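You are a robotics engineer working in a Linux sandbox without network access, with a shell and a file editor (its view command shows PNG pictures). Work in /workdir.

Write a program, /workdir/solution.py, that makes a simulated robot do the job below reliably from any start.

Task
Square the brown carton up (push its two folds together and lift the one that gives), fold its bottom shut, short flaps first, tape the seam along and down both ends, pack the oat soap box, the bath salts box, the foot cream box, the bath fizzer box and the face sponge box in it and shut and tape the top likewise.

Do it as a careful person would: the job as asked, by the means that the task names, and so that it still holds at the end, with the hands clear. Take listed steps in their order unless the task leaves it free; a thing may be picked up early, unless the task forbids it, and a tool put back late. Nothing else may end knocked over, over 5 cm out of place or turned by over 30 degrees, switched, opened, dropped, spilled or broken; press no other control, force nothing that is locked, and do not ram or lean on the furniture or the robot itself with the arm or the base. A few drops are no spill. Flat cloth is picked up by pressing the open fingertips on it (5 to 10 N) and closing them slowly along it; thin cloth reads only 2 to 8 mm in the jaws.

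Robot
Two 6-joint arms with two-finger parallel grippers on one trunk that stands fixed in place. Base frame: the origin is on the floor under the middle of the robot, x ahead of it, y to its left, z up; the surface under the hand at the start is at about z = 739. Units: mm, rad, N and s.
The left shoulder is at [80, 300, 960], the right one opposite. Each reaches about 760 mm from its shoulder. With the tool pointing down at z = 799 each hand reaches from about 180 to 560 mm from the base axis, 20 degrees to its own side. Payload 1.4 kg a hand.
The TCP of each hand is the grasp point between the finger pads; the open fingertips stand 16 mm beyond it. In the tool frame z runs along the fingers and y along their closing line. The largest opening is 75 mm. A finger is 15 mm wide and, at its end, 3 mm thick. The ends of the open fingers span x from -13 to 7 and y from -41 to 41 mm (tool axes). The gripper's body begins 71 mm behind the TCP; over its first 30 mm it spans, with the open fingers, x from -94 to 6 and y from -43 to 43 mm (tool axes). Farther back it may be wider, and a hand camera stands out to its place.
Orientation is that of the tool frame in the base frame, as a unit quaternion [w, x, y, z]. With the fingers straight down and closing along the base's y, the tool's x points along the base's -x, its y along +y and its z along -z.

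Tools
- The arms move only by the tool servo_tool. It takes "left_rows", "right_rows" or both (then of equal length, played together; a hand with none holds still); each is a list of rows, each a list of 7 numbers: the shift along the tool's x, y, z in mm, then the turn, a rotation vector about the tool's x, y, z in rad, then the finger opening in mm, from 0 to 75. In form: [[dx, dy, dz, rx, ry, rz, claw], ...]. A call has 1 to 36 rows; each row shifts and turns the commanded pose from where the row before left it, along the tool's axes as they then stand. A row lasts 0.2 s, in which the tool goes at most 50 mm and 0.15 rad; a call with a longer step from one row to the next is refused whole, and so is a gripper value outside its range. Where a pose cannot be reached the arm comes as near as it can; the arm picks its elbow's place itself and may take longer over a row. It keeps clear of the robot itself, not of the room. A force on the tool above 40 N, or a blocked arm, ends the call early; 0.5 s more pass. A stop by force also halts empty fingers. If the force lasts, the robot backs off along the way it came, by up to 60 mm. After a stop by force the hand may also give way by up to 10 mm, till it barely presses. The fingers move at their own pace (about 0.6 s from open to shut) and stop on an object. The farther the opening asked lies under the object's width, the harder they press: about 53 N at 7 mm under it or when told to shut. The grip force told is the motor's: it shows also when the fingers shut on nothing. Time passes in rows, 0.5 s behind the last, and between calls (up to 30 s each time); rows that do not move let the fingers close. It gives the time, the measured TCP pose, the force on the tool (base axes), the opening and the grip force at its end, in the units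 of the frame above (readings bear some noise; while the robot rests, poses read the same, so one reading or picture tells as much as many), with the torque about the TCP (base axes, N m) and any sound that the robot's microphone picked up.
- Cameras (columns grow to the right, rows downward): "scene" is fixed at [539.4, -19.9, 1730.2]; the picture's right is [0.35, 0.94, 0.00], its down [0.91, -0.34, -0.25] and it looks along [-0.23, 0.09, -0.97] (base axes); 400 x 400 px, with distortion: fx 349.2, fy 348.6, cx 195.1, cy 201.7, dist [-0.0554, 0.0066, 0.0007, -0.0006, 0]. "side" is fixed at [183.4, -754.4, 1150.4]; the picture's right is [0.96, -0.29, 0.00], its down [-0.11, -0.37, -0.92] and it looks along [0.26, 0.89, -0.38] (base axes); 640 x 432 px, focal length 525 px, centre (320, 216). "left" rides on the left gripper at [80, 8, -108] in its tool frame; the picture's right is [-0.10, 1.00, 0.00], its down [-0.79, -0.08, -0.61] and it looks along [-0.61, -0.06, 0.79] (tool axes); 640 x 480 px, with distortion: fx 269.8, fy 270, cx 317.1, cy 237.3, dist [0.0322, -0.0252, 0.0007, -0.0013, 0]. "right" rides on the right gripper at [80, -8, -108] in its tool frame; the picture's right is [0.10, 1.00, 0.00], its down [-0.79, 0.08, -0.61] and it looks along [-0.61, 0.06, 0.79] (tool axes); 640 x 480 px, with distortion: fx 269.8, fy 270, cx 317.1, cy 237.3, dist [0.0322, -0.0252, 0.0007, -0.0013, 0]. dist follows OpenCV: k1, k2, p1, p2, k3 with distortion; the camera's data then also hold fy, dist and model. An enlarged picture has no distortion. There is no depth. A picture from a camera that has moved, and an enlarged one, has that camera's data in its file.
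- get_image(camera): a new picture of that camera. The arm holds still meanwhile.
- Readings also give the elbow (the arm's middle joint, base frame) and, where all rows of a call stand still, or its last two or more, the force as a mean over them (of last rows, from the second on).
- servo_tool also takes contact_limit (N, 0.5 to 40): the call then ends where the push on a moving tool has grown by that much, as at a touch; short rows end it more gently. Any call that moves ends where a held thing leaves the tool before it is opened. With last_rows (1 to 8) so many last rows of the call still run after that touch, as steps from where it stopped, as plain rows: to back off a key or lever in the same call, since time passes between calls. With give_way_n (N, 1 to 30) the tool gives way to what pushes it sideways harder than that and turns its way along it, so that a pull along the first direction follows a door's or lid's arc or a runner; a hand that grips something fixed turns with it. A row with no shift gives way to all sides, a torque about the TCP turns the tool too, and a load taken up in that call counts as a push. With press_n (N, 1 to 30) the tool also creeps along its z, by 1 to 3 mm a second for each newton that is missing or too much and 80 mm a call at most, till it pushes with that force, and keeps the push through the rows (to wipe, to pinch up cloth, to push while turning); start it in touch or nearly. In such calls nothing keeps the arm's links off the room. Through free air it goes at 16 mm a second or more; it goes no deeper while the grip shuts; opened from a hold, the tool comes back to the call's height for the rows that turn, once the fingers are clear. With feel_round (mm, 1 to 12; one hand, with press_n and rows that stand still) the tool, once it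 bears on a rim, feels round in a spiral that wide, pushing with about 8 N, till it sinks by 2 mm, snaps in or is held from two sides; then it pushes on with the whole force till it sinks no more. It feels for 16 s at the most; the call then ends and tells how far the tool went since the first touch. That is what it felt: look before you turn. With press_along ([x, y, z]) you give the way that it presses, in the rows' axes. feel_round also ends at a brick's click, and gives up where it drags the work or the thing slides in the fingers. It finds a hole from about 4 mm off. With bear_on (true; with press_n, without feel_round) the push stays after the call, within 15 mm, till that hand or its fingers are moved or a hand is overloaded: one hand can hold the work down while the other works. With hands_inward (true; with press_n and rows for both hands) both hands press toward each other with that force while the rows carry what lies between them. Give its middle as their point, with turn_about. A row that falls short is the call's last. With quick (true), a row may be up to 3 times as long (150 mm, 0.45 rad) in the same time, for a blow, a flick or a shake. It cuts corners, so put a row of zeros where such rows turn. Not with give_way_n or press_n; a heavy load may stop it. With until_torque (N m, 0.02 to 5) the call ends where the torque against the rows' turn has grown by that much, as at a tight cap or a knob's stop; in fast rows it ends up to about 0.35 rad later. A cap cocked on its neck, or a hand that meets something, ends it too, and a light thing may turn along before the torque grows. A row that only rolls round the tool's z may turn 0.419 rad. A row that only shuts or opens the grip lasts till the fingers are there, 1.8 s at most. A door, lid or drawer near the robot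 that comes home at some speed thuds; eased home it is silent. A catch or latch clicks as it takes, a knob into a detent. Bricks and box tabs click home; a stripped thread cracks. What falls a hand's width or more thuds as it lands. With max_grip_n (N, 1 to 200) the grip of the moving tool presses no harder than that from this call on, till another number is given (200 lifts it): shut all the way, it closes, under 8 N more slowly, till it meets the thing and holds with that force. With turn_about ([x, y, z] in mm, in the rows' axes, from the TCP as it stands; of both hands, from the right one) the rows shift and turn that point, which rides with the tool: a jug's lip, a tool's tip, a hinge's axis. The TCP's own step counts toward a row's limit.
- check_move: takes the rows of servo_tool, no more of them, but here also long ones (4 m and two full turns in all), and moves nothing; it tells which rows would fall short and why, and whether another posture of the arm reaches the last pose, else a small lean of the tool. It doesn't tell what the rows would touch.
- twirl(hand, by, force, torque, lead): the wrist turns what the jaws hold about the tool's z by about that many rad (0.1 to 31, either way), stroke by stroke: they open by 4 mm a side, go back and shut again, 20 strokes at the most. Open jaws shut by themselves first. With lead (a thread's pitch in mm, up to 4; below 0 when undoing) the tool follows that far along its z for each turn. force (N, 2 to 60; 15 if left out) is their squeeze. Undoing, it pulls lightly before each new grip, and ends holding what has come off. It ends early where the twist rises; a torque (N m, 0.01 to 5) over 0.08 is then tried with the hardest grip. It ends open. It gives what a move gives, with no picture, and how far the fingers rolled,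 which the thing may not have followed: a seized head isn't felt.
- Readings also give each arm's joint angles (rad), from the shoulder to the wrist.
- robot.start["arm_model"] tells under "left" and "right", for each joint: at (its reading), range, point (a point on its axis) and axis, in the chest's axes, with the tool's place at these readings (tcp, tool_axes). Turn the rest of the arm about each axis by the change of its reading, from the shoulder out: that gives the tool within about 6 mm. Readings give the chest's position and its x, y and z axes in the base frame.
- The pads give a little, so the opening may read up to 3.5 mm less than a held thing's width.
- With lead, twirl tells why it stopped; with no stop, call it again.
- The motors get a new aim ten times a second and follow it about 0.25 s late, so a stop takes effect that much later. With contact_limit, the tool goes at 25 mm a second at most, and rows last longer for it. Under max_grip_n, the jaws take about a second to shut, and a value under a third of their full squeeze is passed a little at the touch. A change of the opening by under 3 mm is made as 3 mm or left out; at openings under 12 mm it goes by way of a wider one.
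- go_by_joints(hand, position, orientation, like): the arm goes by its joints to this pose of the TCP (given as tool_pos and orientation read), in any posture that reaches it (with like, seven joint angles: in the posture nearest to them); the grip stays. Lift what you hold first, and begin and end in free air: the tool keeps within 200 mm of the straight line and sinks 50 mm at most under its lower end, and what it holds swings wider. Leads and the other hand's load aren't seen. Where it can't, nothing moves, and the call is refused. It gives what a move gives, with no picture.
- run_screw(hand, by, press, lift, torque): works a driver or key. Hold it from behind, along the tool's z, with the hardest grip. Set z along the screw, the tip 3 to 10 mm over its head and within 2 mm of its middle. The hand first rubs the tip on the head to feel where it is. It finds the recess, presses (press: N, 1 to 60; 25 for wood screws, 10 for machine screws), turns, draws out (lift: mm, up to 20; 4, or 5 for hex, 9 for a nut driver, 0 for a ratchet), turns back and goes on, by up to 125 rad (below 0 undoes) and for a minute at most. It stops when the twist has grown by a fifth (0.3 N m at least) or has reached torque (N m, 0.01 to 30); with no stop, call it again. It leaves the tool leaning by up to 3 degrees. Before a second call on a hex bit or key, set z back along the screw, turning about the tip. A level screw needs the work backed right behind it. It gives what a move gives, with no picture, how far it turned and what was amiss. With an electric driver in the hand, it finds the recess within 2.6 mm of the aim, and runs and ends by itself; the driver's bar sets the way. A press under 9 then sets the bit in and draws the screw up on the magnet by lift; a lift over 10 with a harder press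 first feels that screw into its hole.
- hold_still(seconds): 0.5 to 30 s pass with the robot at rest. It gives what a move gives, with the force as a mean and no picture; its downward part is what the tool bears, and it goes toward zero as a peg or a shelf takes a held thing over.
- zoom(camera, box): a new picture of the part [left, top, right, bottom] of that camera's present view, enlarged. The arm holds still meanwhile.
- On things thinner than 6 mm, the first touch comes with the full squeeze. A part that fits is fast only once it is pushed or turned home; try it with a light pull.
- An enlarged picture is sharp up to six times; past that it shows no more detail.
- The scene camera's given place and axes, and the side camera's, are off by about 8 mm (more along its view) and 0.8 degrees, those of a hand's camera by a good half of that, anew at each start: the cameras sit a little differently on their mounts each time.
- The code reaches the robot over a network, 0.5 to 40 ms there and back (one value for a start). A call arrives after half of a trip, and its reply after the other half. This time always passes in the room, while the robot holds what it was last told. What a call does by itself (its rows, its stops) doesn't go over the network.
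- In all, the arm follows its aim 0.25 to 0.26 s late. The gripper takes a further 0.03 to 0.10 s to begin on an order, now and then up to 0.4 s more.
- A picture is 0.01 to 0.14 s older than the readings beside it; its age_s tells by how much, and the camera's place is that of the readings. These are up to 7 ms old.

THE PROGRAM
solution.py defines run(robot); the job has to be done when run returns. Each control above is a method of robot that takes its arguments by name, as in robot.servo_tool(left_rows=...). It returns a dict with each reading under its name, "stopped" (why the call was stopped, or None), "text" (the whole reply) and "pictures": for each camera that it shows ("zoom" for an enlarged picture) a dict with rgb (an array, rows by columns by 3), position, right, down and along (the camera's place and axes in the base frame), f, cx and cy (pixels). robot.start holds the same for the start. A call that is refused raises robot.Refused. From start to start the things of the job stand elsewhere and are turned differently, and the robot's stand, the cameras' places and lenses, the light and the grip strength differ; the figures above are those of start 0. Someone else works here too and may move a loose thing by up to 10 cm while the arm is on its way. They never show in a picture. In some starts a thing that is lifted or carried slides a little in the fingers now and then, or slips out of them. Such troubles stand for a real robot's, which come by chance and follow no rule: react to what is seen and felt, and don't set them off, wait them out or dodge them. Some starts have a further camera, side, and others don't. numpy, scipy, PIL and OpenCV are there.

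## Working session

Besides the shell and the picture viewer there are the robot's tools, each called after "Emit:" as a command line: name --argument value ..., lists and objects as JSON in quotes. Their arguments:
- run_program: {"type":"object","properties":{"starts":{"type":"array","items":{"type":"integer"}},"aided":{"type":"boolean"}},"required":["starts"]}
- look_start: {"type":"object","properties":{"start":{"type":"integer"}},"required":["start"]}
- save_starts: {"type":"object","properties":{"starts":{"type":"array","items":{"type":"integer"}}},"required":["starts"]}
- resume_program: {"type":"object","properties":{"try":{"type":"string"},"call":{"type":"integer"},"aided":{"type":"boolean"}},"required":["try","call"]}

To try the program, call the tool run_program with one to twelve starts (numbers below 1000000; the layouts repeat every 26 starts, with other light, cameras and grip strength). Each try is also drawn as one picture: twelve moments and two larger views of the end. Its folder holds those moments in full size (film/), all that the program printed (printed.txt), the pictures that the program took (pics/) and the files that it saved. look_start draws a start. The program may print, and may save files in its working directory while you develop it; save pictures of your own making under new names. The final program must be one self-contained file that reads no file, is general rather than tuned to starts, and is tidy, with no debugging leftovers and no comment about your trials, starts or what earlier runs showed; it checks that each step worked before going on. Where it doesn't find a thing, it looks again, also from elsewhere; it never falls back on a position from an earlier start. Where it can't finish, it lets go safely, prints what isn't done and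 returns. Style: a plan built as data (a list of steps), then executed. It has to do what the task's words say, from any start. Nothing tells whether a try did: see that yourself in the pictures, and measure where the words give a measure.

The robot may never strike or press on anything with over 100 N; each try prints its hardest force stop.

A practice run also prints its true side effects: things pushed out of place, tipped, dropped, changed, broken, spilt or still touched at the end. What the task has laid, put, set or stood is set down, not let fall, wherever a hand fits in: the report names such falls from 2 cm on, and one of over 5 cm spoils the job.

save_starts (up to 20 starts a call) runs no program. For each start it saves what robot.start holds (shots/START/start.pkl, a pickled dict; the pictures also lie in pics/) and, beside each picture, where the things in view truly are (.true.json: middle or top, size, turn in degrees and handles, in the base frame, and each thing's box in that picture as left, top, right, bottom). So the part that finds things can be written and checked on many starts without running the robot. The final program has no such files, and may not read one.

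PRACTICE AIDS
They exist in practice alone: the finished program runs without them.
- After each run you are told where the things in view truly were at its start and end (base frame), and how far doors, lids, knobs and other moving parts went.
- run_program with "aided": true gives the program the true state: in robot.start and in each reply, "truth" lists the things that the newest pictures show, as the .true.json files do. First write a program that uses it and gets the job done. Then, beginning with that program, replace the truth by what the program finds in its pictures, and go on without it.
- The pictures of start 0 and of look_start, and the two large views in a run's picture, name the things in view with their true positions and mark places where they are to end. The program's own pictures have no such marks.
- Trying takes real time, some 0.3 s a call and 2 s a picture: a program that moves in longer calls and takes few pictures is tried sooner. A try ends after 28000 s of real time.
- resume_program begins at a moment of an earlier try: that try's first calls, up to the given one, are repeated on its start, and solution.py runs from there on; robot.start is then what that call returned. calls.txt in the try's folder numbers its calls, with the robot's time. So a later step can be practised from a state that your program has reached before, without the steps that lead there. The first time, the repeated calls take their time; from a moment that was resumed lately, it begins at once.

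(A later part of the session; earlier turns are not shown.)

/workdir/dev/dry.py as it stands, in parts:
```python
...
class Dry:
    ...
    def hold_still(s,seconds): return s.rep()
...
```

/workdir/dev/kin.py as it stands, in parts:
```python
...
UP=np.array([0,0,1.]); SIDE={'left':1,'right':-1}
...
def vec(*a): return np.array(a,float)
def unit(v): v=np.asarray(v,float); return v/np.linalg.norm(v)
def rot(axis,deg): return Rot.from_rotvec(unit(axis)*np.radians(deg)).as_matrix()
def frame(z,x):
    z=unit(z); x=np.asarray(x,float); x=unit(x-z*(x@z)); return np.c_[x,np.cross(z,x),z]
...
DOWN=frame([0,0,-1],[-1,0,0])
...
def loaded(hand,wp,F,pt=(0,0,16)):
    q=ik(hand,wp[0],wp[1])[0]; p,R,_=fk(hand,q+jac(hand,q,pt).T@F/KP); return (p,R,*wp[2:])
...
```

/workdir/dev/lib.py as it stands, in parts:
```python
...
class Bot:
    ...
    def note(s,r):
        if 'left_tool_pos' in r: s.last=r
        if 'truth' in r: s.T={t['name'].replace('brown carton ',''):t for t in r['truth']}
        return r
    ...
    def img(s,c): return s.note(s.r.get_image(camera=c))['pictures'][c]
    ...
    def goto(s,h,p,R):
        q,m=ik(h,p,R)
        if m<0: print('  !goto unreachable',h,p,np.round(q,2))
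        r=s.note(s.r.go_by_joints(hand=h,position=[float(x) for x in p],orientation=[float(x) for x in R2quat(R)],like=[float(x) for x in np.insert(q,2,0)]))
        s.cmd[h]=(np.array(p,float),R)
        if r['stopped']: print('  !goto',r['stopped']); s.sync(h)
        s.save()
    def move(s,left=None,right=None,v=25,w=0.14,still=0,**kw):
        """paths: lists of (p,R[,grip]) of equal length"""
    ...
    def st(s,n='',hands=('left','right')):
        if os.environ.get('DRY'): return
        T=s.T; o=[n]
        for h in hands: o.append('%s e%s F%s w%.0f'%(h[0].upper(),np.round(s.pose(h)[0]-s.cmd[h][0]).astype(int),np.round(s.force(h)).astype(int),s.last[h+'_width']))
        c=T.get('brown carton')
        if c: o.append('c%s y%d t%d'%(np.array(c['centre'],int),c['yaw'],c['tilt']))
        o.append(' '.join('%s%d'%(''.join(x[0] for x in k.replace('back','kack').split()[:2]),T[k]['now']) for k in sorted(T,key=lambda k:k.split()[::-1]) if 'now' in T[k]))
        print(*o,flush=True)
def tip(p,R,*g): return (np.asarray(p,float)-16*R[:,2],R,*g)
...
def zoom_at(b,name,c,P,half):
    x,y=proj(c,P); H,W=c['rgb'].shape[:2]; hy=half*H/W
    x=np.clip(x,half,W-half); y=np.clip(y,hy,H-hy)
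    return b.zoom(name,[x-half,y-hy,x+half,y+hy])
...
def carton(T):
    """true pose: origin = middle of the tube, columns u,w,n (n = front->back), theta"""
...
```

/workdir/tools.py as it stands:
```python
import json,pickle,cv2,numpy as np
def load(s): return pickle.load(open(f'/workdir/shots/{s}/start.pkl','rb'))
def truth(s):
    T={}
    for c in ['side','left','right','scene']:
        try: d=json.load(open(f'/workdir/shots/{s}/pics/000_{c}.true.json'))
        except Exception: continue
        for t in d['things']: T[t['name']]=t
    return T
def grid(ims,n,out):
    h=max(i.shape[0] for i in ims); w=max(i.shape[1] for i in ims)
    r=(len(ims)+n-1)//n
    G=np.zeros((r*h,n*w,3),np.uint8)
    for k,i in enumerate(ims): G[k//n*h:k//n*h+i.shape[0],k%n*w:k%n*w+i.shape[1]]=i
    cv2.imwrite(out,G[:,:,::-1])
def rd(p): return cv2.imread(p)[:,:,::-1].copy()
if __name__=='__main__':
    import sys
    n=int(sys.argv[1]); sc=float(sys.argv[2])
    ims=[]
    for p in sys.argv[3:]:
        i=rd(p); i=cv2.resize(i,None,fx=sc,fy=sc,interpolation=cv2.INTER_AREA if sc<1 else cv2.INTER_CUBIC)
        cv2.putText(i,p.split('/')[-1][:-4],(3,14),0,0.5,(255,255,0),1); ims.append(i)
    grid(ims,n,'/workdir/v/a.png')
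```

Emit:
resume_program --try "013_start4" --call 19 --aided true

```text
start 4: the program ran to its end; ended at 122 s after 46 calls; force stops 0; side effects: none; picture: runs/016_start4/film.png
truly, at the start (base frame, mm): brown carton middle [420.0, -104.0, 738.0], turned -93.0 degrees; oat soap box middle [530.0, 124.0, 759.0], turned 3.0 degrees; brown carton inside top [375.0, -101.0, 815.0], turned -93.0 degrees; bath salts box middle [524.0, 213.0, 762.0], turned 8.0 degrees; foot cream box middle [625.0, 177.0, 759.0], turned -83.0 degrees; bath fizzer box middle [709.0, 139.0, 763.0], turned -89.0 degrees; face sponge box middle [699.0, 228.0, 758.0], turned -80.0 degrees; brown carton left bottom flap middle [337.0, -64.0, 745.0], turned to 0.0 degrees (shut 90.0, open 0.0); brown carton front bottom flap middle [331.0, -99.0, 738.0], turned to 0.0 degrees (shut 90.0, open 0.0); brown carton left wall middle [422.0, -69.0, 745.0], turned to 2.0 degrees (shut 90.0, open 0.0); brown carton back bottom flap middle [322.0, -248.0, 747.0], turned to 0.0 degrees (shut 90.0, open 0.0); brown carton back wall middle [411.0, -254.0, 747.0], turned to 178.0 degrees (shut 90.0, open 0.0); brown carton right bottom flap middle [324.0, -283.0, 741.0], turned to -0.0 degrees (shut 90.0, open 0.0); brown carton left top flap middle [507.0, -74.0, 745.0], turned to 0.0 degrees (shut 90.0, open 0.0); brown carton front top flap middle [508.0, -109.0, 738.0], turned to 0.0 degrees (shut 90.0, open 0.0); brown carton right wall middle [409.0, -289.0, 741.0], turned to 2.0 degrees (shut 90.0, open 0.0)
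truly, at the end (base frame, mm): brown carton middle [443.0, -104.0, 738.0], turned -108.0 degrees; oat soap box middle [555.0, 145.0, 759.0], turned 6.0 degrees; brown carton inside top [400.0, -90.0, 815.0], turned -108.0 degrees; bath salts box middle [524.0, 213.0, 762.0], turned 8.0 degrees; foot cream box middle [625.0, 177.0, 759.0], turned -83.0 degrees; bath fizzer box middle [709.0, 139.0, 763.0], turned -89.0 degrees; face sponge box middle [699.0, 228.0, 758.0], turned -80.0 degrees; brown carton left wall middle [460.0, -49.0, 793.0], turned to 43.7 degrees (shut 90.0, open 0.0); brown carton left bottom flap middle [380.0, -23.0, 793.0], turned to 0.0 degrees (shut 90.0, open 0.0); brown carton right wall middle [392.0, -261.0, 791.0], turned to 43.7 degrees (shut 90.0, open 0.0); brown carton right bottom flap middle [311.0, -234.0, 791.0], turned to 0.9 degrees (shut 90.0, open 0.0); brown carton front bottom flap middle [358.0, -76.0, 738.0], turned to 0.0 degrees (shut 90.0, open 0.0); brown carton left top flap middle [541.0, -76.0, 793.0], turned to 0.0 degrees (shut 90.0, open 0.0); brown carton back wall middle [409.0, -207.0, 846.0], turned to 136.3 degrees (shut 90.0, open 0.0); brown carton back bottom flap middle [325.0, -179.0, 846.0], turned to 0.0 degrees (shut 90.0, open 0.0); brown carton right top flap middle [473.0, -287.0, 791.0], turned to -0.0 degrees (shut 90.0, open 0.0)
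truly, parts that move: brown carton left bottom flap turns from 90 (shut) to 0 (open) degrees: 0 at the start, 0 to 0 on the way, 0 at the end; brown carton front bottom flap turns from 90 (shut) to 0 (open) degrees: 0 at the start, 0 to 0 on the way, 0 at the end; brown carton left wall turns from 90 (shut) to 0 (open) degrees: 2 at the start, 2 to 92.4 on the way, 43.7 at the end; brown carton back bottom flap turns from 90 (shut) to 0 (open) degrees: 0 at the start, 0 to 0 on the way, 0 at the end; brown carton back wall turns from 90 (shut) to 0 (open) degrees: 178 at the start, 87.6 to 178 on the way, 136.3 at the end; brown carton right bottom flap turns from 90 (shut) to 0 (open) degrees: -0 at the start, -0 to 0.9 on the way, 0.9 at the end; brown carton left top flap turns from 90 (shut) to 0 (open) degrees: 0 at the start, 0 to 0 on the way, 0 at the end; brown carton front top flap turns from 90 (shut) to 0 (open) degrees: 0 at the start, 0 to 0.4 on the way, 0.4 at the end
30s L e[ 3 12 -6] F[1 3 0] w0 R e[ 5 -2  4] F[ 0 -2  2] w0 c[ 425 -105  740] y-99 t1 kb0 fb0 lb0 rb0 lt0 rt0 kw87 lw92 rw92
release [80, 67, 55, 44, 38, 38]
92 L e[-2  1  0] F[-1  2  1] w0 R e[ 0 -2 -1] F[-1 -1  0] w0 c[ 434 -109  751] y-101 t6 kb0 fb0 lb0 rb0 lt0 rt0 kw91 lw88 rw88
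release [71, 64, 57, 46, 44]
110 L e[7 1 5] F[-1  2  3] w0 R e[ 3 -6  2] F[-1 -3  1] w0 c[450 -87 809] y-100 t37 kb0 fb0 lb0 rb0 lt0 rt0 kw121 lw58 rw58
release [57, 56, 56, 56, 47, 44, 44]
130 L e[18  2 13] F[-1  1  6] w0 R e[ 0 -3  0] F[-2 -2  0] w0 c[458 -79 824] y-104 t43 kb0 fb0 lb0 rb0 ft0 lt0 kw131 lw48 rw48
release [49, 49, 49, 50, 50, 50, 44, 44]
```

```bash
cd /workdir; cat > solution.py <<'E'
import sys; sys.path.insert(0,'/workdir/dev')
from lib import *
def run(robot):
    b=Bot(robot); b.img('scene'); t0=time.time()
    def arc(a0,a1,F):
        _,R,_,c=carton(b.T); u=unit(R[:,0]*[1,1,0]); w=np.cross(UP,u); c[2]=736; c=c-u*((c-vec(425,-104,736))@u)
        RL=frame(u*.9-UP+0.3*w,-w); RR=frame(-u*.9-UP+0.5*w,-w); L=[];Rr=[]
        for th in np.linspace(a0,a1,8)[1:]:
            t=np.radians(th); A=c-u*110+UP*4; Cc=c+u*(110+150*np.cos(t))+UP*(4+150*np.sin(t)); d=unit(Cc-A)
            L.append(loaded('left',tip(c-u*113+UP*1,RL,0),u*F*(d@u))); Rr.append(loaded('right',tip(Cc+d*3,RR,0),-d*F-UP))
        b.move(left=L,right=Rr,v=25,still=1); return round(carton(b.T)[2],1)
    a=arc(90,25,0)
    for i in range(8):
        x=arc(a-8,89,5); a=arc(89,a-8,0); print(x,a,end=' | ')
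    for n in (1,4):
        x=arc(a-8,89,5)
        for i in range(n): b.note(robot.hold_still(seconds=30))
        a=arc(89,a-8,0); print('hold',n,x,a)
    b.note(robot.hold_still(seconds=30)); b.st('rest'); print(time.time()-t0)
E
python3 dev/dry.py 4 13 19 | grep -o 'near.*\|!.*\|dry ok' | sort | uniq -c | sort -rn | head -3
```

```text
      1 dry ok
```

Emit:
resume_program --try "013_start4" --call 19 --aided true

```text
start 4: the program ran to its end; ended at 257 s after 28 calls; force stops 0; side effects: none; picture: runs/017_start4/film.png
truly, at the start (base frame, mm): brown carton middle [420.0, -104.0, 738.0], turned -93.0 degrees; oat soap box middle [530.0, 124.0, 759.0], turned 3.0 degrees; brown carton inside top [375.0, -101.0, 815.0], turned -93.0 degrees; bath salts box middle [524.0, 213.0, 762.0], turned 8.0 degrees; foot cream box middle [625.0, 177.0, 759.0], turned -83.0 degrees; bath fizzer box middle [709.0, 139.0, 763.0], turned -89.0 degrees; face sponge box middle [699.0, 228.0, 758.0], turned -80.0 degrees; brown carton left bottom flap middle [337.0, -64.0, 745.0], turned to 0.0 degrees (shut 90.0, open 0.0); brown carton front bottom flap middle [331.0, -99.0, 738.0], turned to 0.0 degrees (shut 90.0, open 0.0); brown carton left wall middle [422.0, -69.0, 745.0], turned to 2.0 degrees (shut 90.0, open 0.0); brown carton back bottom flap middle [322.0, -248.0, 747.0], turned to 0.0 degrees (shut 90.0, open 0.0); brown carton back wall middle [411.0, -254.0, 747.0], turned to 178.0 degrees (shut 90.0, open 0.0); brown carton right bottom flap middle [324.0, -283.0, 741.0], turned to -0.0 degrees (shut 90.0, open 0.0); brown carton left top flap middle [507.0, -74.0, 745.0], turned to 0.0 degrees (shut 90.0, open 0.0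); brown carton front top flap middle [508.0, -109.0, 738.0], turned to 0.0 degrees (shut 90.0, open 0.0); brown carton right wall middle [409.0, -289.0, 741.0], turned to 2.0 degrees (shut 90.0, open 0.0)
truly, at the end (base frame, mm): brown carton middle [429.0, -109.0, 738.0], turned -103.0 degrees; oat soap box middle [530.0, 124.0, 759.0], turned 3.0 degrees; brown carton inside top [386.0, -99.0, 815.0], turned -103.0 degrees; bath salts box middle [524.0, 213.0, 762.0], turned 8.0 degrees; foot cream box middle [625.0, 177.0, 759.0], turned -83.0 degrees; bath fizzer box middle [709.0, 139.0, 763.0], turned -89.0 degrees; face sponge box middle [699.0, 228.0, 758.0], turned -80.0 degrees; brown carton left wall middle [440.0, -62.0, 783.0], turned to 33.1 degrees (shut 90.0, open 0.0); brown carton right wall middle [390.0, -279.0, 780.0], turned to 33.1 degrees (shut 90.0, open 0.0); brown carton left bottom flap middle [357.0, -43.0, 783.0], turned to 0.0 degrees (shut 90.0, open 0.0); brown carton right bottom flap middle [308.0, -260.0, 779.0], turned to -0.0 degrees (shut 90.0, open 0.0); brown carton left top flap middle [523.0, -81.0, 783.0], turned to 0.0 degrees (shut 90.0, open 0.0); brown carton right top flap middle [473.0, -298.0, 779.0], turned to -0.0 degrees (shut 90.0, open 0.0); brown carton back wall middle [401.0, -232.0, 824.0], turned to 146.9 degrees (shut 90.0, open 0.0); brown carton front bottom flap middle [343.0, -89.0, 738.0], turned to 0.0 degrees (shut 90.0, open 0.0); brown carton back bottom flap middle [315.0, -212.0, 824.0], turned to 0.0 degrees (shut 90.0, open 0.0)
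truly, parts that move: brown carton left bottom flap turns from 90 (shut) to 0 (open) degrees: 0 at the start, 0 to 0 on the way, 0 at the end; brown carton front bottom flap turns from 90 (shut) to 0 (open) degrees: 0 at the start, 0 to 0 on the way, 0 at the end; brown carton left wall turns from 90 (shut) to 0 (open) degrees: 2 at the start, 2 to 92.2 on the way, 33.1 at the end; brown carton back bottom flap turns from 90 (shut) to 0 (open) degrees: 0 at the start, 0 to 0 on the way, 0 at the end; brown carton back wall turns from 90 (shut) to 0 (open) degrees: 178 at the start, 87.8 to 178 on the way, 146.9 at the end; brown carton right bottom flap turns from 90 (shut) to 0 (open) degrees: -0 at the start, -0 to -0 on the way, -0 at the end; brown carton left top flap turns from 90 (shut) to 0 (open) degrees: 0 at the start, 0 to 0 on the way, 0 at the end; brown carton front top flap turns from 90 (shut) to 0 (open) degrees: 0 at the start, 0 to 0.1 on the way, 0.1 at the end
75.7 33.1 | 75.0 33.1 | 74.6 33.1 | 72.7 33.1 | 78.0 33.1 | 75.1 33.1 | 72.7 33.1 | 73.5 33.1 | hold 1 77.3 33.1
hold 4 71.0 33.1
rest L e[-2 -8  7] F[-1 -1  2] w0 R e[1 0 0] F[0 1 0] w0 c[ 429 -109  738] y-103 t0 kb0 fb0 lb0 rb0 ft0 lt0 rt0 kw146 lw33 rw33
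296.9704520702362
```

```bash
cd /workdir; python3 - <<'E'
s=open('solution.py').read()
s=s[:s.index("    a=arc(90,25,0)")]+'''    def up(a):
        t=89; x=arc(a-8,t,5)
        while x<90.5 and t<125: x=arc(t,t+min(8,93-x),5); t+=min(8,93-x)+1
        return x,t
    a=arc(90,25,0)
    for n in (0,0,0,0,1,0):
        x,t=up(a)
        for i in range(n): b.note(robot.hold_still(seconds=30))
        a=arc(t,a-12,0); print('hold',n,x,round(t),a,b.T['brown carton']['tilt'])
    b.by('right',vec(0,-40,0)); b.st('rest')
'''
s=s.replace("np.linspace(a0,a1,8)","np.linspace(a0,a1,2+int(abs(a1-a0)/10))")
open('solution.py','w').write(s)
E
python3 dev/dry.py 4 13 19 | grep -o 'near.*\|!.*\|dry ok' | sort | uniq -c | sort -rn | head -3
```

```text
      1 dry ok
```

Emit:
resume_program --try "013_start4" --call 19 --aided true

```text
start 4: the program ran to its end; ended at 114 s after 40 calls; force stops 0; side effects: none; picture: runs/018_start4/film.png
truly, at the start (base frame, mm): brown carton middle [420.0, -104.0, 738.0], turned -93.0 degrees; oat soap box middle [530.0, 124.0, 759.0], turned 3.0 degrees; brown carton inside top [375.0, -101.0, 815.0], turned -93.0 degrees; bath salts box middle [524.0, 213.0, 762.0], turned 8.0 degrees; foot cream box middle [625.0, 177.0, 759.0], turned -83.0 degrees; bath fizzer box middle [709.0, 139.0, 763.0], turned -89.0 degrees; face sponge box middle [699.0, 228.0, 758.0], turned -80.0 degrees; brown carton left bottom flap middle [337.0, -64.0, 745.0], turned to 0.0 degrees (shut 90.0, open 0.0); brown carton front bottom flap middle [331.0, -99.0, 738.0], turned to 0.0 degrees (shut 90.0, open 0.0); brown carton left wall middle [422.0, -69.0, 745.0], turned to 2.0 degrees (shut 90.0, open 0.0); brown carton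 back bottom flap middle [322.0, -248.0, 747.0], turned to 0.0 degrees (shut 90.0, open 0.0); brown carton back wall middle [411.0, -254.0, 747.0], turned to 178.0 degrees (shut 90.0, open 0.0); brown carton right bottom flap middle [324.0, -283.0, 741.0], turned to -0.0 degrees (shut 90.0, open 0.0); brown carton left top flap middle [507.0, -74.0, 745.0], turned to 0.0 degrees (shut 90.0, open 0.0); brown carton front top flap middle [508.0, -109.0, 738.0], turned to 0.0 degrees (shut 90.0, open 0.0); brown carton right wall middle [409.0, -289.0, 741.0], turned to 2.0 degrees (shut 90.0, open 0.0)
truly, at the end (base frame, mm): brown carton middle [416.0, -102.0, 738.0], turned -111.0 degrees; oat soap box middle [530.0, 128.0, 759.0], turned 1.0 degrees; brown carton inside top [374.0, -86.0, 815.0], turned -111.0 degrees; bath salts box middle [524.0, 213.0, 762.0], turned 8.0 degrees; foot cream box middle [625.0, 177.0, 759.0], turned -83.0 degrees; bath fizzer box middle [709.0, 139.0, 763.0], turned -89.0 degrees; face sponge box middle [699.0, 228.0, 758.0], turned -80.0 degrees; brown carton left wall middle [434.0, -57.0, 783.0], turned to 33.1 degrees (shut 90.0, open 0.0); brown carton left bottom flap middle [354.0, -26.0, 783.0], turned to 0.0 degrees (shut 90.0, open 0.0); brown carton left top flap middle [512.0, -88.0, 782.0], turned to 1.3 degrees (shut 90.0, open 0.0); brown carton right wall middle [353.0, -264.0, 780.0], turned to 33.1 degrees (shut 90.0, open 0.0); brown carton right top flap middle [432.0, -295.0, 780.0], turned to 0.1 degrees (shut 90.0, open 0.0); brown carton front bottom flap middle [333.0, -70.0, 738.0], turned to 0.2 degrees (shut 90.0, open 0.0); brown carton front top flap middle [499.0, -134.0, 739.0], turned to 0.5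 degrees (shut 90.0, open 0.0); brown carton right bottom flap middle [274.0, -233.0, 780.0], turned to 0.2 degrees (shut 90.0, open 0.0); brown carton back wall middle [370.0, -219.0, 824.0], turned to 146.9 degrees (shut 90.0, open 0.0)
truly, parts that move: brown carton left bottom flap turns from 90 (shut) to 0 (open) degrees: 0 at the start, 0 to 0 on the way, 0 at the end; brown carton front bottom flap turns from 90 (shut) to 0 (open) degrees: 0 at the start, 0 to 0.2 on the way, 0.2 at the end; brown carton left wall turns from 90 (shut) to 0 (open) degrees: 2 at the start, 2 to 92.2 on the way, 33.1 at the end; brown carton back bottom flap turns from 90 (shut) to 0 (open) degrees: 0 at the start, 0 to 0 on the way, 0 at the end; brown carton back wall turns from 90 (shut) to 0 (open) degrees: 178 at the start, 87.8 to 178 on the way, 146.9 at the end; brown carton right bottom flap turns from 90 (shut) to 0 (open) degrees: -0 at the start, -0 to 0.3 on the way, 0.2 at the end; brown carton left top flap turns from 90 (shut) to 0 (open) degrees: 0 at the start, 0 to 1.3 on the way, 1.3 at the end; brown carton front top flap turns from 90 (shut) to 0 (open) degrees: 0 at the start, 0 to 0.5 on the way, 0.5 at the end
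hold 0 41.1 125 33.1 0
  !unreachable right 12 [ 550.7 -297.9  795.4] [-0.21, 1.5, 0.24, 1.48, 0.79, -0.48] -0.03
hold 0 43.4 125 36.8 0
  !unreachable right 0 [ 550.7 -297.9  795.4] [-0.21, 1.5, 0.24, 1.48, 0.79, -0.48] -0.03
hold 0 39.4 125 33.0 0
hold 0 38.7 125 33.1 0
hold 1 39.5 125 33.1 0
hold 0 39.5 125 33.1 0
rest L e[-2 -5  6] F[-1  0  2] w0 R e[ 0  1 -1] F[0 2 1] w0 c[ 416 -102  738] y-111 t0 fb0 lb0 rb0 ft0 lt1 rt0 kw146 lw33 rw33
```

```bash
cd /workdir; ls runs/018_start4/film; python3 tools.py 3 0.55 $(ls runs/018_start4/film/* | sed -n '1,9p')
```

```text
00_24s.png
01_24s.png
02_29s.png
03_36s.png
04_42s.png
05_49s.png
06_61s.png
07_67s.png
08_101s.png
09_107s.png
10_113s.png
11_114s.png
```

View /workdir/v/a.png

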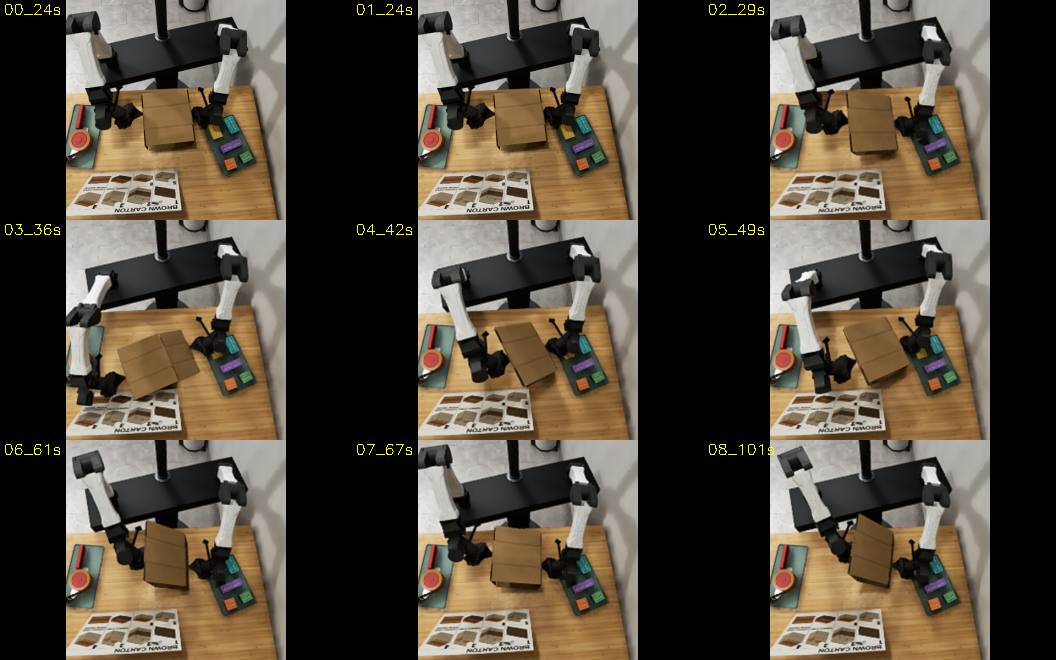

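```bash
cd /workdir
cat > solution.py <<'E'
import sys; sys.path.insert(0,'/workdir/dev')
from lib import *
def look(b,h,target,eye,x):
    cam=frame([-0.61,0.06*-SIDE[h],0.79],[0.1*-SIDE[h],1,0]); d=unit(target-eye)
    R=frame(d,x)@cam.T; b.goto(h,eye-R@vec(80,8*SIDE[h],-108),R); return b.img(h)
def run(robot):
    b=Bot(robot); h='right'
    b.goto(h,vec(330,-480,900),DOWN); b.img(h); g=b.T.get('red tape gun',{'centre':[450,-560,772],'yaw':0}); print(g,b.T.get('tape tray'))
    G=rot(UP,g['yaw']); c=np.array(g['centre']); P=lambda *a:c+G@a
    for t,e,hw in [((60,0,0),(-10,0,220),250),((150,-30,0),(20,140,110),130),((150,-30,0),(0,-170,120),130)]:
        d=unit((P(*t)-P(*e))*[1,1,0])
        im=look(b,h,P(*t),P(*e),np.cross(UP,d)); zoom_at(b,h,im,P(115,-30,0),110)
    print(b.T.get('red tape gun'))
E
python3 dev/dry.py 4
```

```text
{'centre': [450, -560, 772], 'yaw': 0} None
  !goto unreachable right [ 478.3 -559.9  862.9] [-0.5  1.4  0.2  1.8  1.7 -0.3]
  !goto unreachable right [ 533.9 -651.5  821.7] [-0.7  1.4  0.2  1.5  1.2 -1.3]
None
dry ok
```

```bash
cd /workdir && ls && cat dev/kin.py && cat dev/lib.py
```

```text
dev
last.sh
pics
runs
shots
solution.py
start0
tools.py
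v
import numpy as np
from scipy.spatial.transform import Rotation as Rot
np.set_printoptions(precision=1,suppress=True,linewidth=170)
UP=np.array([0,0,1.]); SIDE={'left':1,'right':-1}
LO=np.array([-2.58,-1.535,0.035,-1.535,0.035,-2.059]); HI=np.array([3.02,2.059,3.054,1.535,3.106,2.059])
def vec(*a): return np.array(a,float)
def unit(v): v=np.asarray(v,float); return v/np.linalg.norm(v)
def rot(axis,deg): return Rot.from_rotvec(unit(axis)*np.radians(deg)).as_matrix()
def frame(z,x):
    z=unit(z); x=np.asarray(x,float); x=unit(x-z*(x@z)); return np.c_[x,np.cross(z,x),z]
def quat2R(q): return Rot.from_quat([q[1],q[2],q[3],q[0]]).as_matrix()
def R2quat(R): q=Rot.from_matrix(R).as_quat(); return [q[3],q[0],q[1],q[2]]
DOWN=frame([0,0,-1],[-1,0,0])
def fk(hand,q):
    s=-SIDE[hand]; az=s*q[0]; r=vec(np.cos(az),np.sin(az),0); n=vec(-r[1],r[0],0)
    d=lambda a:r*np.cos(a)+UP*np.sin(a)
    a1=np.pi/2-q[1]; a2=a1-q[2]+0.24; a3=a2-q[3]-0.24
    sh=vec(60,300*SIDE[hand],960)+20*r; el=sh+264*d(a1); w4=el+252.2*d(a2); W=w4+74*d(a3)
    out=d(a3+np.pi/2); b=q[4]-np.pi/2
    z=Rot.from_rotvec(-s*out*b).apply(d(a3)); x=Rot.from_rotvec(s*z*q[5]).apply(-out)
    R=np.c_[x,np.cross(z,x),z]
    return W+R@vec(44,0,166.3),R,[sh,el,w4,W]
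def ik(hand,p,R):
    s=-SIDE[hand]; W=p-R@vec(44,0,166.3); v=W-vec(60,300*SIDE[hand],960)
    az=np.arctan2(v[1],v[0]); r=vec(np.cos(az),np.sin(az),0); n=vec(-r[1],r[0],0); z=R[:,2]
    a3=np.arctan2(z[2],z@r)
    if a3>2: a3-=2*np.pi
    out=-r*np.sin(a3)+UP*np.cos(a3)
    b=np.arcsin(np.clip(-s*(z@n),-1,1))
    q5=s*np.arctan2(np.cross(-out,R[:,0])@z,-out@R[:,0])
    u=v@r-20-74*np.cos(a3); h=v[2]-74*np.sin(a3); D=np.hypot(u,h)
    c=(D*D-264**2-252.2**2)/(2*264*252.2); e=np.arccos(np.clip(c,-1,1))
    a1=np.arctan2(h,u)+np.arctan2(252.2*np.sin(e),264+252.2*np.cos(e)); a2=a1-e
    q=vec(s*az,np.pi/2-a1,e+0.24,a2-a3-0.24,np.pi/2+b,q5)
    m=np.minimum(q-LO,HI-q)
    return q,min(m.min(),(512-D)/150)
KP=np.array([80,80,80,10,10,10.])*1000
def jac(hand,q,pt=(0,0,16)):
    f=lambda q:(lambda p,R,_:p+R@pt)(*fk(hand,q))
    p=f(q); return np.array([(f(q+1e-5*e)-p)/1e-5 for e in np.eye(6)]).T
def loaded(hand,wp,F,pt=(0,0,16)):
    q=ik(hand,wp[0],wp[1])[0]; p,R,_=fk(hand,q+jac(hand,q,pt).T@F/KP); return (p,R,*wp[2:])
def hand_spheres(hand,g):
    S=[(-44,0,z,31) for z in (-100,-125,-150,-175)]
    S+=[(x,y,-84,14) for x in (-82,-57,-32,-6) for y in (-30,0,30)]+[(-85,0,-105,14)]
    S+=[(x,8*SIDE[hand]*x/80,-122+x*.12,7) for x in (0,15,30,45,60)]+[(86,8*SIDE[hand],-116,16)]
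    for sg in (-1,1):
        for x,z,r in [(0,14,2),(0,6,3),(-3,-4,4),(-2,-15,5),(-14,-15,5),(-2,-30,7),(-18,-30,7),(-30,-32,6),(-3,-46,9),(-25,-46,9),(-48,-48,8),(-5,-62,11),(-30,-62,11),(-55,-62,10),(-80,-63,9)]:
            S.append((x,sg*(g/2+r),z,r))
    return np.array(S,float)
def spheres(hand,p,R,g=0):
    q=ik(hand,p,R)[0]; _,_,(sh,el,w4,W)=fk(hand,q); H=hand_spheres(hand,g)
    r=unit((el-sh)*[1,1,0]+(W-sh)*[1,1,0]); n=np.cross(UP,r); d=unit(W-w4); out=np.cross(d,n)
    A=[(*(sh+(el-sh)*t),40) for t in np.linspace(0,1,7)]+[(*(el+(w4-el)*t+np.cross(unit(w4-el),n)*55*(1-t)),36) for t in np.linspace(0,1,8)]
    A+=[(*(W+out*45),30),(*(W+out*68),31),(*(w4+out*25+d*25),28)]
    return np.r_[np.c_[H[:,:3]@R.T+p,H[:,3]],np.array(A)]
def gap(A,B): return (np.linalg.norm(A[:,None,:3]-B[None,:,:3],axis=2)-A[:,None,3]-B[None,:,3]).min()
def boxgap(A,c,R,half):
    d=np.abs((A[:,:3]-c)@R)-half; return (np.linalg.norm(np.maximum(d,0),axis=1)+np.minimum(d.max(1),0)-A[:,3]).min()
from kin import *
import cv2,pickle,time,os
class Bot:
    def __init__(s,robot):
        s.r=robot; s.last=robot.start; s.cmd={}; s.grip={}; s.T={}
        if 'left_tool_pos' not in s.last: s.last=robot.hold_still(seconds=0.5)
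        s.note(s.last)
        for h in SIDE: s.cmd[h]=s.pose(h); s.grip[h]=75. if s.last[h+'_width']>73 else (0. if s.last[h+'_grasp_force']>3 else s.last[h+'_width'])
        import glob
        if s.last['clock']>1:
            key=s.key()
            for f in sorted(glob.glob('/workdir/runs/*/state.pkl'))[::-1]:
                D=pickle.load(open(f,'rb')); K=[k for k in D if k[0]<=key[0]+.01 and np.abs(np.array(k[1:])-key[1:]).max()<1.5 and key[0]-k[0]<3]
                if K: s.cmd,s.grip=D[max(K)][:2]; break
            else: print('no saved state')
        s.log={}
    def key(s): return (s.last['clock'],*s.last['left_tool_pos'],*s.last['right_tool_pos'])
    def save(s): s.log[s.key()]=(dict(s.cmd),dict(s.grip),s.last.get('truth')); pickle.dump(s.log,open('state.pkl','wb'))
    def note(s,r):
        if 'left_tool_pos' in r: s.last=r
        if 'truth' in r: s.T={t['name'].replace('brown carton ',''):t for t in r['truth']}
        return r
    def pose(s,h): return np.array(s.last[h+'_tool_pos'],float),quat2R(s.last[h+'_orientation'])
    def force(s,h): return np.array(s.last[h+'_force'],float)
    def q(s,h): return np.delete(np.array(s.last[h+'_joint angles']),2)
    def img(s,c): return s.note(s.r.get_image(camera=c))['pictures'][c]
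    def zoom(s,c,box): return s.note(s.r.zoom(camera=c,box=[int(b) for b in box]))['pictures']['zoom']
    def servo(s,**k): return s.note(s.r.servo_tool(**k))
    def sync(s,h): s.cmd[h]=s.pose(h)
    def goto(s,h,p,R):
        q,m=ik(h,p,R)
        if m<0: print('  !goto unreachable',h,p,np.round(q,2))
        r=s.note(s.r.go_by_joints(hand=h,position=[float(x) for x in p],orientation=[float(x) for x in R2quat(R)],like=[float(x) for x in np.insert(q,2,0)]))
        s.cmd[h]=(np.array(p,float),R)
        if r['stopped']: print('  !goto',r['stopped']); s.sync(h)
        s.save()
    def move(s,left=None,right=None,v=25,w=0.14,still=0,**kw):
        """paths: lists of (p,R[,grip]) of equal length"""
        P={h:(x if isinstance(x,list) else [x]) for h,x in (('left',left),('right',right)) if x is not None}
        N=max(len(x) for x in P.values()); tr={h:[(s.cmd[h][0],s.cmd[h][1],s.grip[h])] for h in P}
        for i in range(N):
            seg={}; n=1
            for h in P:
                wp=P[h][min(i,len(P[h])-1)]; p0,R0,g0=tr[h][-1]
                p=p0 if wp[0] is None else np.array(wp[0],float); R=R0 if wp[1] is None else wp[1]; g=wp[2] if len(wp)>2 else g0
                rv=Rot.from_matrix(R0.T@R).as_rotvec(); seg[h]=(p0,R0,p,rv,g)
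                n=max(n,int(np.ceil(np.linalg.norm(p-p0)/v-1e-6)),int(np.ceil(np.linalg.norm(rv)/w-1e-6)))
            for h,(p0,R0,p,rv,g) in seg.items():
                for k in range(1,n+1): tr[h].append((p0+(p-p0)*k/n,R0@Rot.from_rotvec(rv*k/n).as_matrix(),g))
        for h in P:
            tr[h]+=[tr[h][-1]]*still
            ms=[ik(h,p,R) for p,R,g in tr[h]]; k=int(np.argmin([m[1] for m in ms]))
            if ms[k][1]<0: print('  !unreachable',h,k,tr[h][k][0],np.round(ms[k][0],2).tolist(),round(ms[k][1],2))
        n=len(next(iter(tr.values())))-1
        for a in range(0,n,36):
            e=min(n,a+36); rows={}
            for h in P:
                t=tr[h]; rows[h+'_rows']=[[float(x) for x in (*(t[k][1].T@(t[k+1][0]-t[k][0])),*Rot.from_matrix(t[k][1].T@t[k+1][1]).as_rotvec(),t[k+1][2])] for k in range(a,e)]
            r=s.servo(**rows,**kw)
            head=r['text'].split('clock:')[0].strip()
            if head and not ('contact_limit' in kw and 'as much as' in head): print('  >',head[:300])
            for l in r['text'].split('\n'):
                if l and l not in head and not l.startswith(('left_','right_','clock','chest')) and 'joints allow' not in l: print('  >>',l[:250])
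            for h in P: s.cmd[h]=tr[h][e][:2]; s.grip[h]=tr[h][e][2]
            if r['stopped']:
                import re
                m=re.search(r'row (\d+)',r['stopped']); k=a+int(m.group(1)) if m else e
                for h in P:
                    p=s.pose(h)[0]; (p0,R0,_),(p1,R1,g)=tr[h][k-1],tr[h][k]; d=p1-p0; f=(p-p0)@d/(d@d) if d@d>1e-6 else 0
                    s.cmd[h]=(p0+d*f,R0@Rot.from_rotvec(Rot.from_matrix(R0.T@R1).as_rotvec()*np.clip(f,0,1)).as_matrix()); s.grip[h]=g
                break
        s.save(); return r
    def by(s,h,d,g=None,**k):
        return s.move(**{h:(s.cmd[h][0]+d,None,s.grip[h] if g is None else g)},**k)
    def jaw(s,h,g,**k): return s.move(**{h:(None,None,g)},**k)
    def st(s,n='',hands=('left','right')):
        if os.environ.get('DRY'): return
        T=s.T; o=[n]
        for h in hands: o.append('%s e%s F%s w%.0f'%(h[0].upper(),np.round(s.pose(h)[0]-s.cmd[h][0]).astype(int),np.round(s.force(h)).astype(int),s.last[h+'_width']))
        c=T.get('brown carton')
        if c: o.append('c%s y%d t%d'%(np.array(c['centre'],int),c['yaw'],c['tilt']))
        o.append(' '.join('%s%d'%(''.join(x[0] for x in k.replace('back','kack').split()[:2]),T[k]['now']) for k in sorted(T,key=lambda k:k.split()[::-1]) if 'now' in T[k]))
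        print(*o,flush=True)
def tip(p,R,*g): return (np.asarray(p,float)-16*R[:,2],R,*g)
def proj(c,P):
    d=np.asarray(P,float)-c['position']; z=d@c['along']; x=d@c['right']/z; y=d@c['down']/z
    if 'dist' in c:
        k1,k2,p1,p2,k3=c['dist']; r2=x*x+y*y; m=1+k1*r2+k2*r2*r2; x,y=x*m+2*p1*x*y+p2*(r2+2*x*x),y*m+p1*(r2+2*y*y)+2*p2*x*y
    return np.stack([c['cx']+c['f']*x,c['cy']+c.get('fy',c['f'])*y],-1)
def zoom_at(b,name,c,P,half):
    x,y=proj(c,P); H,W=c['rgb'].shape[:2]; hy=half*H/W
    x=np.clip(x,half,W-half); y=np.clip(y,hy,H-hy)
    return b.zoom(name,[x-half,y-hy,x+half,y+hy])
def cams(s): return pickle.load(open(f'/workdir/shots/{s}/start.pkl','rb'))['pictures']
def tp(b,h): p,R=b.pose(h); return p+16*R[:,2]
def touch(b,h,p,R,F=4,g=0):
    b.move(**{h:[tip(p+UP*25,R,g)]}); b.move(**{h:loaded(h,tip(p,R,g),-UP*F)},v=8,still=1); return tp(b,h)
def carton(T):
    """true pose: origin = middle of the tube, columns u,w,n (n = front->back), theta"""
    th=90
    for k in ('left wall','right wall'):
        if k in T: th=T[k]['now']
    if 'back wall' in T: th=180-T['back wall']['now']
    t=np.radians(th); e=vec(np.cos(t),0,np.sin(t)); m=vec(-e[2],0,e[0]); A=vec(-110,0,2); B=vec(110,0,2); X=vec(1,0,0); Y=vec(0,1,0)
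    W={'front':(vec(0,0,0),X,51),'back':(150*e+[0,0,4],-X,51),'left':(A+75*e+2*m,-e,47),'right':(B+75*e-2*m,e,47)}
    P=[];Q=[];V=[];U=[]
    for n,(c,ax,h) in W.items():
        k='brown carton' if n=='front' else n+' wall'
        if k in T:
            P.append(c);Q.append(T[k]['centre'])
            if 'axis' in T[k]: V.append(-Y);U.append(T[k]['axis'])
        for end,sg in (('bottom',-1),('top',1)):
            k=f'{n} {end} flap'
            if k in T: P.append(c+Y*h*sg);Q.append(T[k]['pivot']);V.append(-sg*ax);U.append(T[k]['axis'])
    P=np.array(P);Q=np.array(Q); R=Rot.align_vectors(np.r_[Q-Q.mean(0),np.array(U)*100],np.r_[P-P.mean(0),np.array(V)*100])[0].as_matrix()
    o=Q.mean(0)-R@P.mean(0)
    return o+R@(75*e+[0,0,2]),R,th,o
def ortho(c,z,x0,x1,y0,y1,res=2):
    X,Y=np.meshgrid(np.arange(x1,x0,-res),np.arange(y1,y0,-res),indexing='ij'); uv=proj(c,np.stack([X,Y,X*0+z],-1)).astype(np.float32)
    return cv2.remap(c['rgb'],uv[...,0],uv[...,1],cv2.INTER_LINEAR)
```

```bash
cd /workdir && cat solution.py && cat dev/dry.py && cat tools.py && cat last.sh
```

```text
import sys; sys.path.insert(0,'/workdir/dev')
from lib import *
def look(b,h,target,eye,x):
    cam=frame([-0.61,0.06*-SIDE[h],0.79],[0.1*-SIDE[h],1,0]); d=unit(target-eye)
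    R=frame(d,x)@cam.T; b.goto(h,eye-R@vec(80,8*SIDE[h],-108),R); return b.img(h)
def run(robot):
    b=Bot(robot); h='right'
    b.goto(h,vec(330,-480,900),DOWN); b.img(h); g=b.T.get('red tape gun',{'centre':[450,-560,772],'yaw':0}); print(g,b.T.get('tape tray'))
    G=rot(UP,g['yaw']); c=np.array(g['centre']); P=lambda *a:c+G@a
    for t,e,hw in [((60,0,0),(-10,0,220),250),((150,-30,0),(20,140,110),130),((150,-30,0),(0,-170,120),130)]:
        d=unit((P(*t)-P(*e))*[1,1,0])
        im=look(b,h,P(*t),P(*e),np.cross(UP,d)); zoom_at(b,h,im,P(115,-30,0),110)
    print(b.T.get('red tape gun'))
import sys; sys.path.insert(0,'/workdir/dev'); sys.path.insert(0,'/workdir')
from kin import *
import tools,runpy,os
class Refused(Exception): pass
class Dry:
    Refused=Refused; dry=True
    def __init__(s,n):
        s.S=tools.load(n%26); s.T=list(tools.truth(n%26).values()); s.start=dict(s.S,truth=s.T); s.t=0
        s.P={h:(np.array(s.S[h+'_tool_pos']),quat2R(s.S[h+'_orientation']),75) for h in SIDE}
        if len(sys.argv)>2:
            import pickle
            d='/workdir/runs/%03d_start%d/'%(int(sys.argv[2]),int(sys.argv[1])); t=[float(l.split()[1]) for l in open(d+'calls.txt') if l.split()[0]==sys.argv[3]][0]
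            D=pickle.load(open(d+'state.pkl','rb')); k=max(k for k in D if k[0]<=t+.06); cmd,g=D[k][:2]; s.t=t
            if len(D[k])>2 and D[k][2]: s.T=list({x['name']:x for x in s.T+D[k][2] if 'carton' not in x['name'] or x in D[k][2]}.values())
            s.P={h:(np.array(k[1+3*i:4+3*i]),cmd[h][1],g[h]) for i,h in enumerate(SIDE)}; s.start=s.rep(); s.P={h:(*cmd[h],g[h]) for h in SIDE}
    def rep(s,**k):
        r=dict(s.S,text='clock:',truth=s.T,pictures={},clock=s.t); r.update(k)
        for h,(p,R,g) in s.P.items(): r[h+'_tool_pos']=list(p); r[h+'_orientation']=R2quat(R); r[h+'_width']=g; r[h+'_joint angles']=list(np.insert(ik(h,p,R)[0],2,0)); r[h+'_mean force']=[0,0,0]
        return r
    def servo_tool(s,**k):
        W={}
        for i in range(max(len(k.get(h+'_rows',[])) for h in SIDE)):
            for h in SIDE:
                if h+'_rows' not in k: continue
                r=k[h+'_rows'][i]; assert np.linalg.norm(r[:3])<=50.01 or k.get('quick')
                p,R,g=s.P[h]; s.P[h]=(p+R@r[:3],R@Rot.from_rotvec(r[3:6]).as_matrix(),r[6])
            s.t+=.2; S={h:spheres(h,*s.P[h]) for h in SIDE}; G={'arms':gap(S['left'],S['right'])}
            for h in SIDE: G[h+' deck']=boxgap(S[h],vec(60,0,862),np.eye(3),vec(120,415,31))
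            for t in s.T:
                if 'size' in t and 'carton' not in t['name']:
                    for h in SIDE: G[h+' '+t['name']]=boxgap(S[h],t['centre'],rot(UP,t['yaw']),np.array(t['size'])/2)
            for n,v in G.items():
                if v<W.get(n,8): W[n]=round(v)
        if W:
            import traceback; print('  near',[f.lineno for f in traceback.extract_stack() if 'solution' in f.filename],W)
        return s.rep()
    def go_by_joints(s,hand,position,orientation,like=None): s.P[hand]=(np.array(position),quat2R(orientation),s.P[hand][2]); return s.rep()
    def hold_still(s,seconds): return s.rep()
    def check_move(s,**k): return s.rep()
    def get_image(s,camera): return s.rep(pictures={camera:s.S['pictures'][camera]})
    def zoom(s,camera,box): return s.rep(pictures={'zoom':s.S['pictures'][camera]})
os.makedirs('/tmp/dry',exist_ok=True); os.chdir('/tmp/dry'); os.environ['DRY']='1'
runpy.run_path('/workdir/solution.py')['run'](Dry(int(sys.argv[1]))); print('dry ok')
import json,pickle,cv2,numpy as np
def load(s): return pickle.load(open(f'/workdir/shots/{s}/start.pkl','rb'))
def truth(s):
    T={}
    for c in ['side','left','right','scene']:
        try: d=json.load(open(f'/workdir/shots/{s}/pics/000_{c}.true.json'))
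        except Exception: continue
        for t in d['things']: T[t['name']]=t
    return T
def grid(ims,n,out):
    h=max(i.shape[0] for i in ims); w=max(i.shape[1] for i in ims)
    r=(len(ims)+n-1)//n
    G=np.zeros((r*h,n*w,3),np.uint8)
    for k,i in enumerate(ims): G[k//n*h:k//n*h+i.shape[0],k%n*w:k%n*w+i.shape[1]]=i
    cv2.imwrite(out,G[:,:,::-1])
def rd(p): return cv2.imread(p)[:,:,::-1].copy()
if __name__=='__main__':
    import sys
    n=int(sys.argv[1]); sc=float(sys.argv[2])
    ims=[]
    for p in sys.argv[3:]:
        i=rd(p); i=cv2.resize(i,None,fx=sc,fy=sc,interpolation=cv2.INTER_AREA if sc<1 else cv2.INTER_CUBIC)
        cv2.putText(i,p.split('/')[-1][:-4],(3,14),0,0.5,(255,255,0),1); ims.append(i)
    grid(ims,n,'/workdir/v/a.png')
#!/bin/bash
# usage: last.sh ncols scale [pattern]
D=$(ls -d /workdir/runs/* | sort -V | tail -1); echo $D
python3 /workdir/tools.py $1 $2 $(ls $D/pics/*.png | grep -v '/000_' | grep -E "${3:-.}")
```

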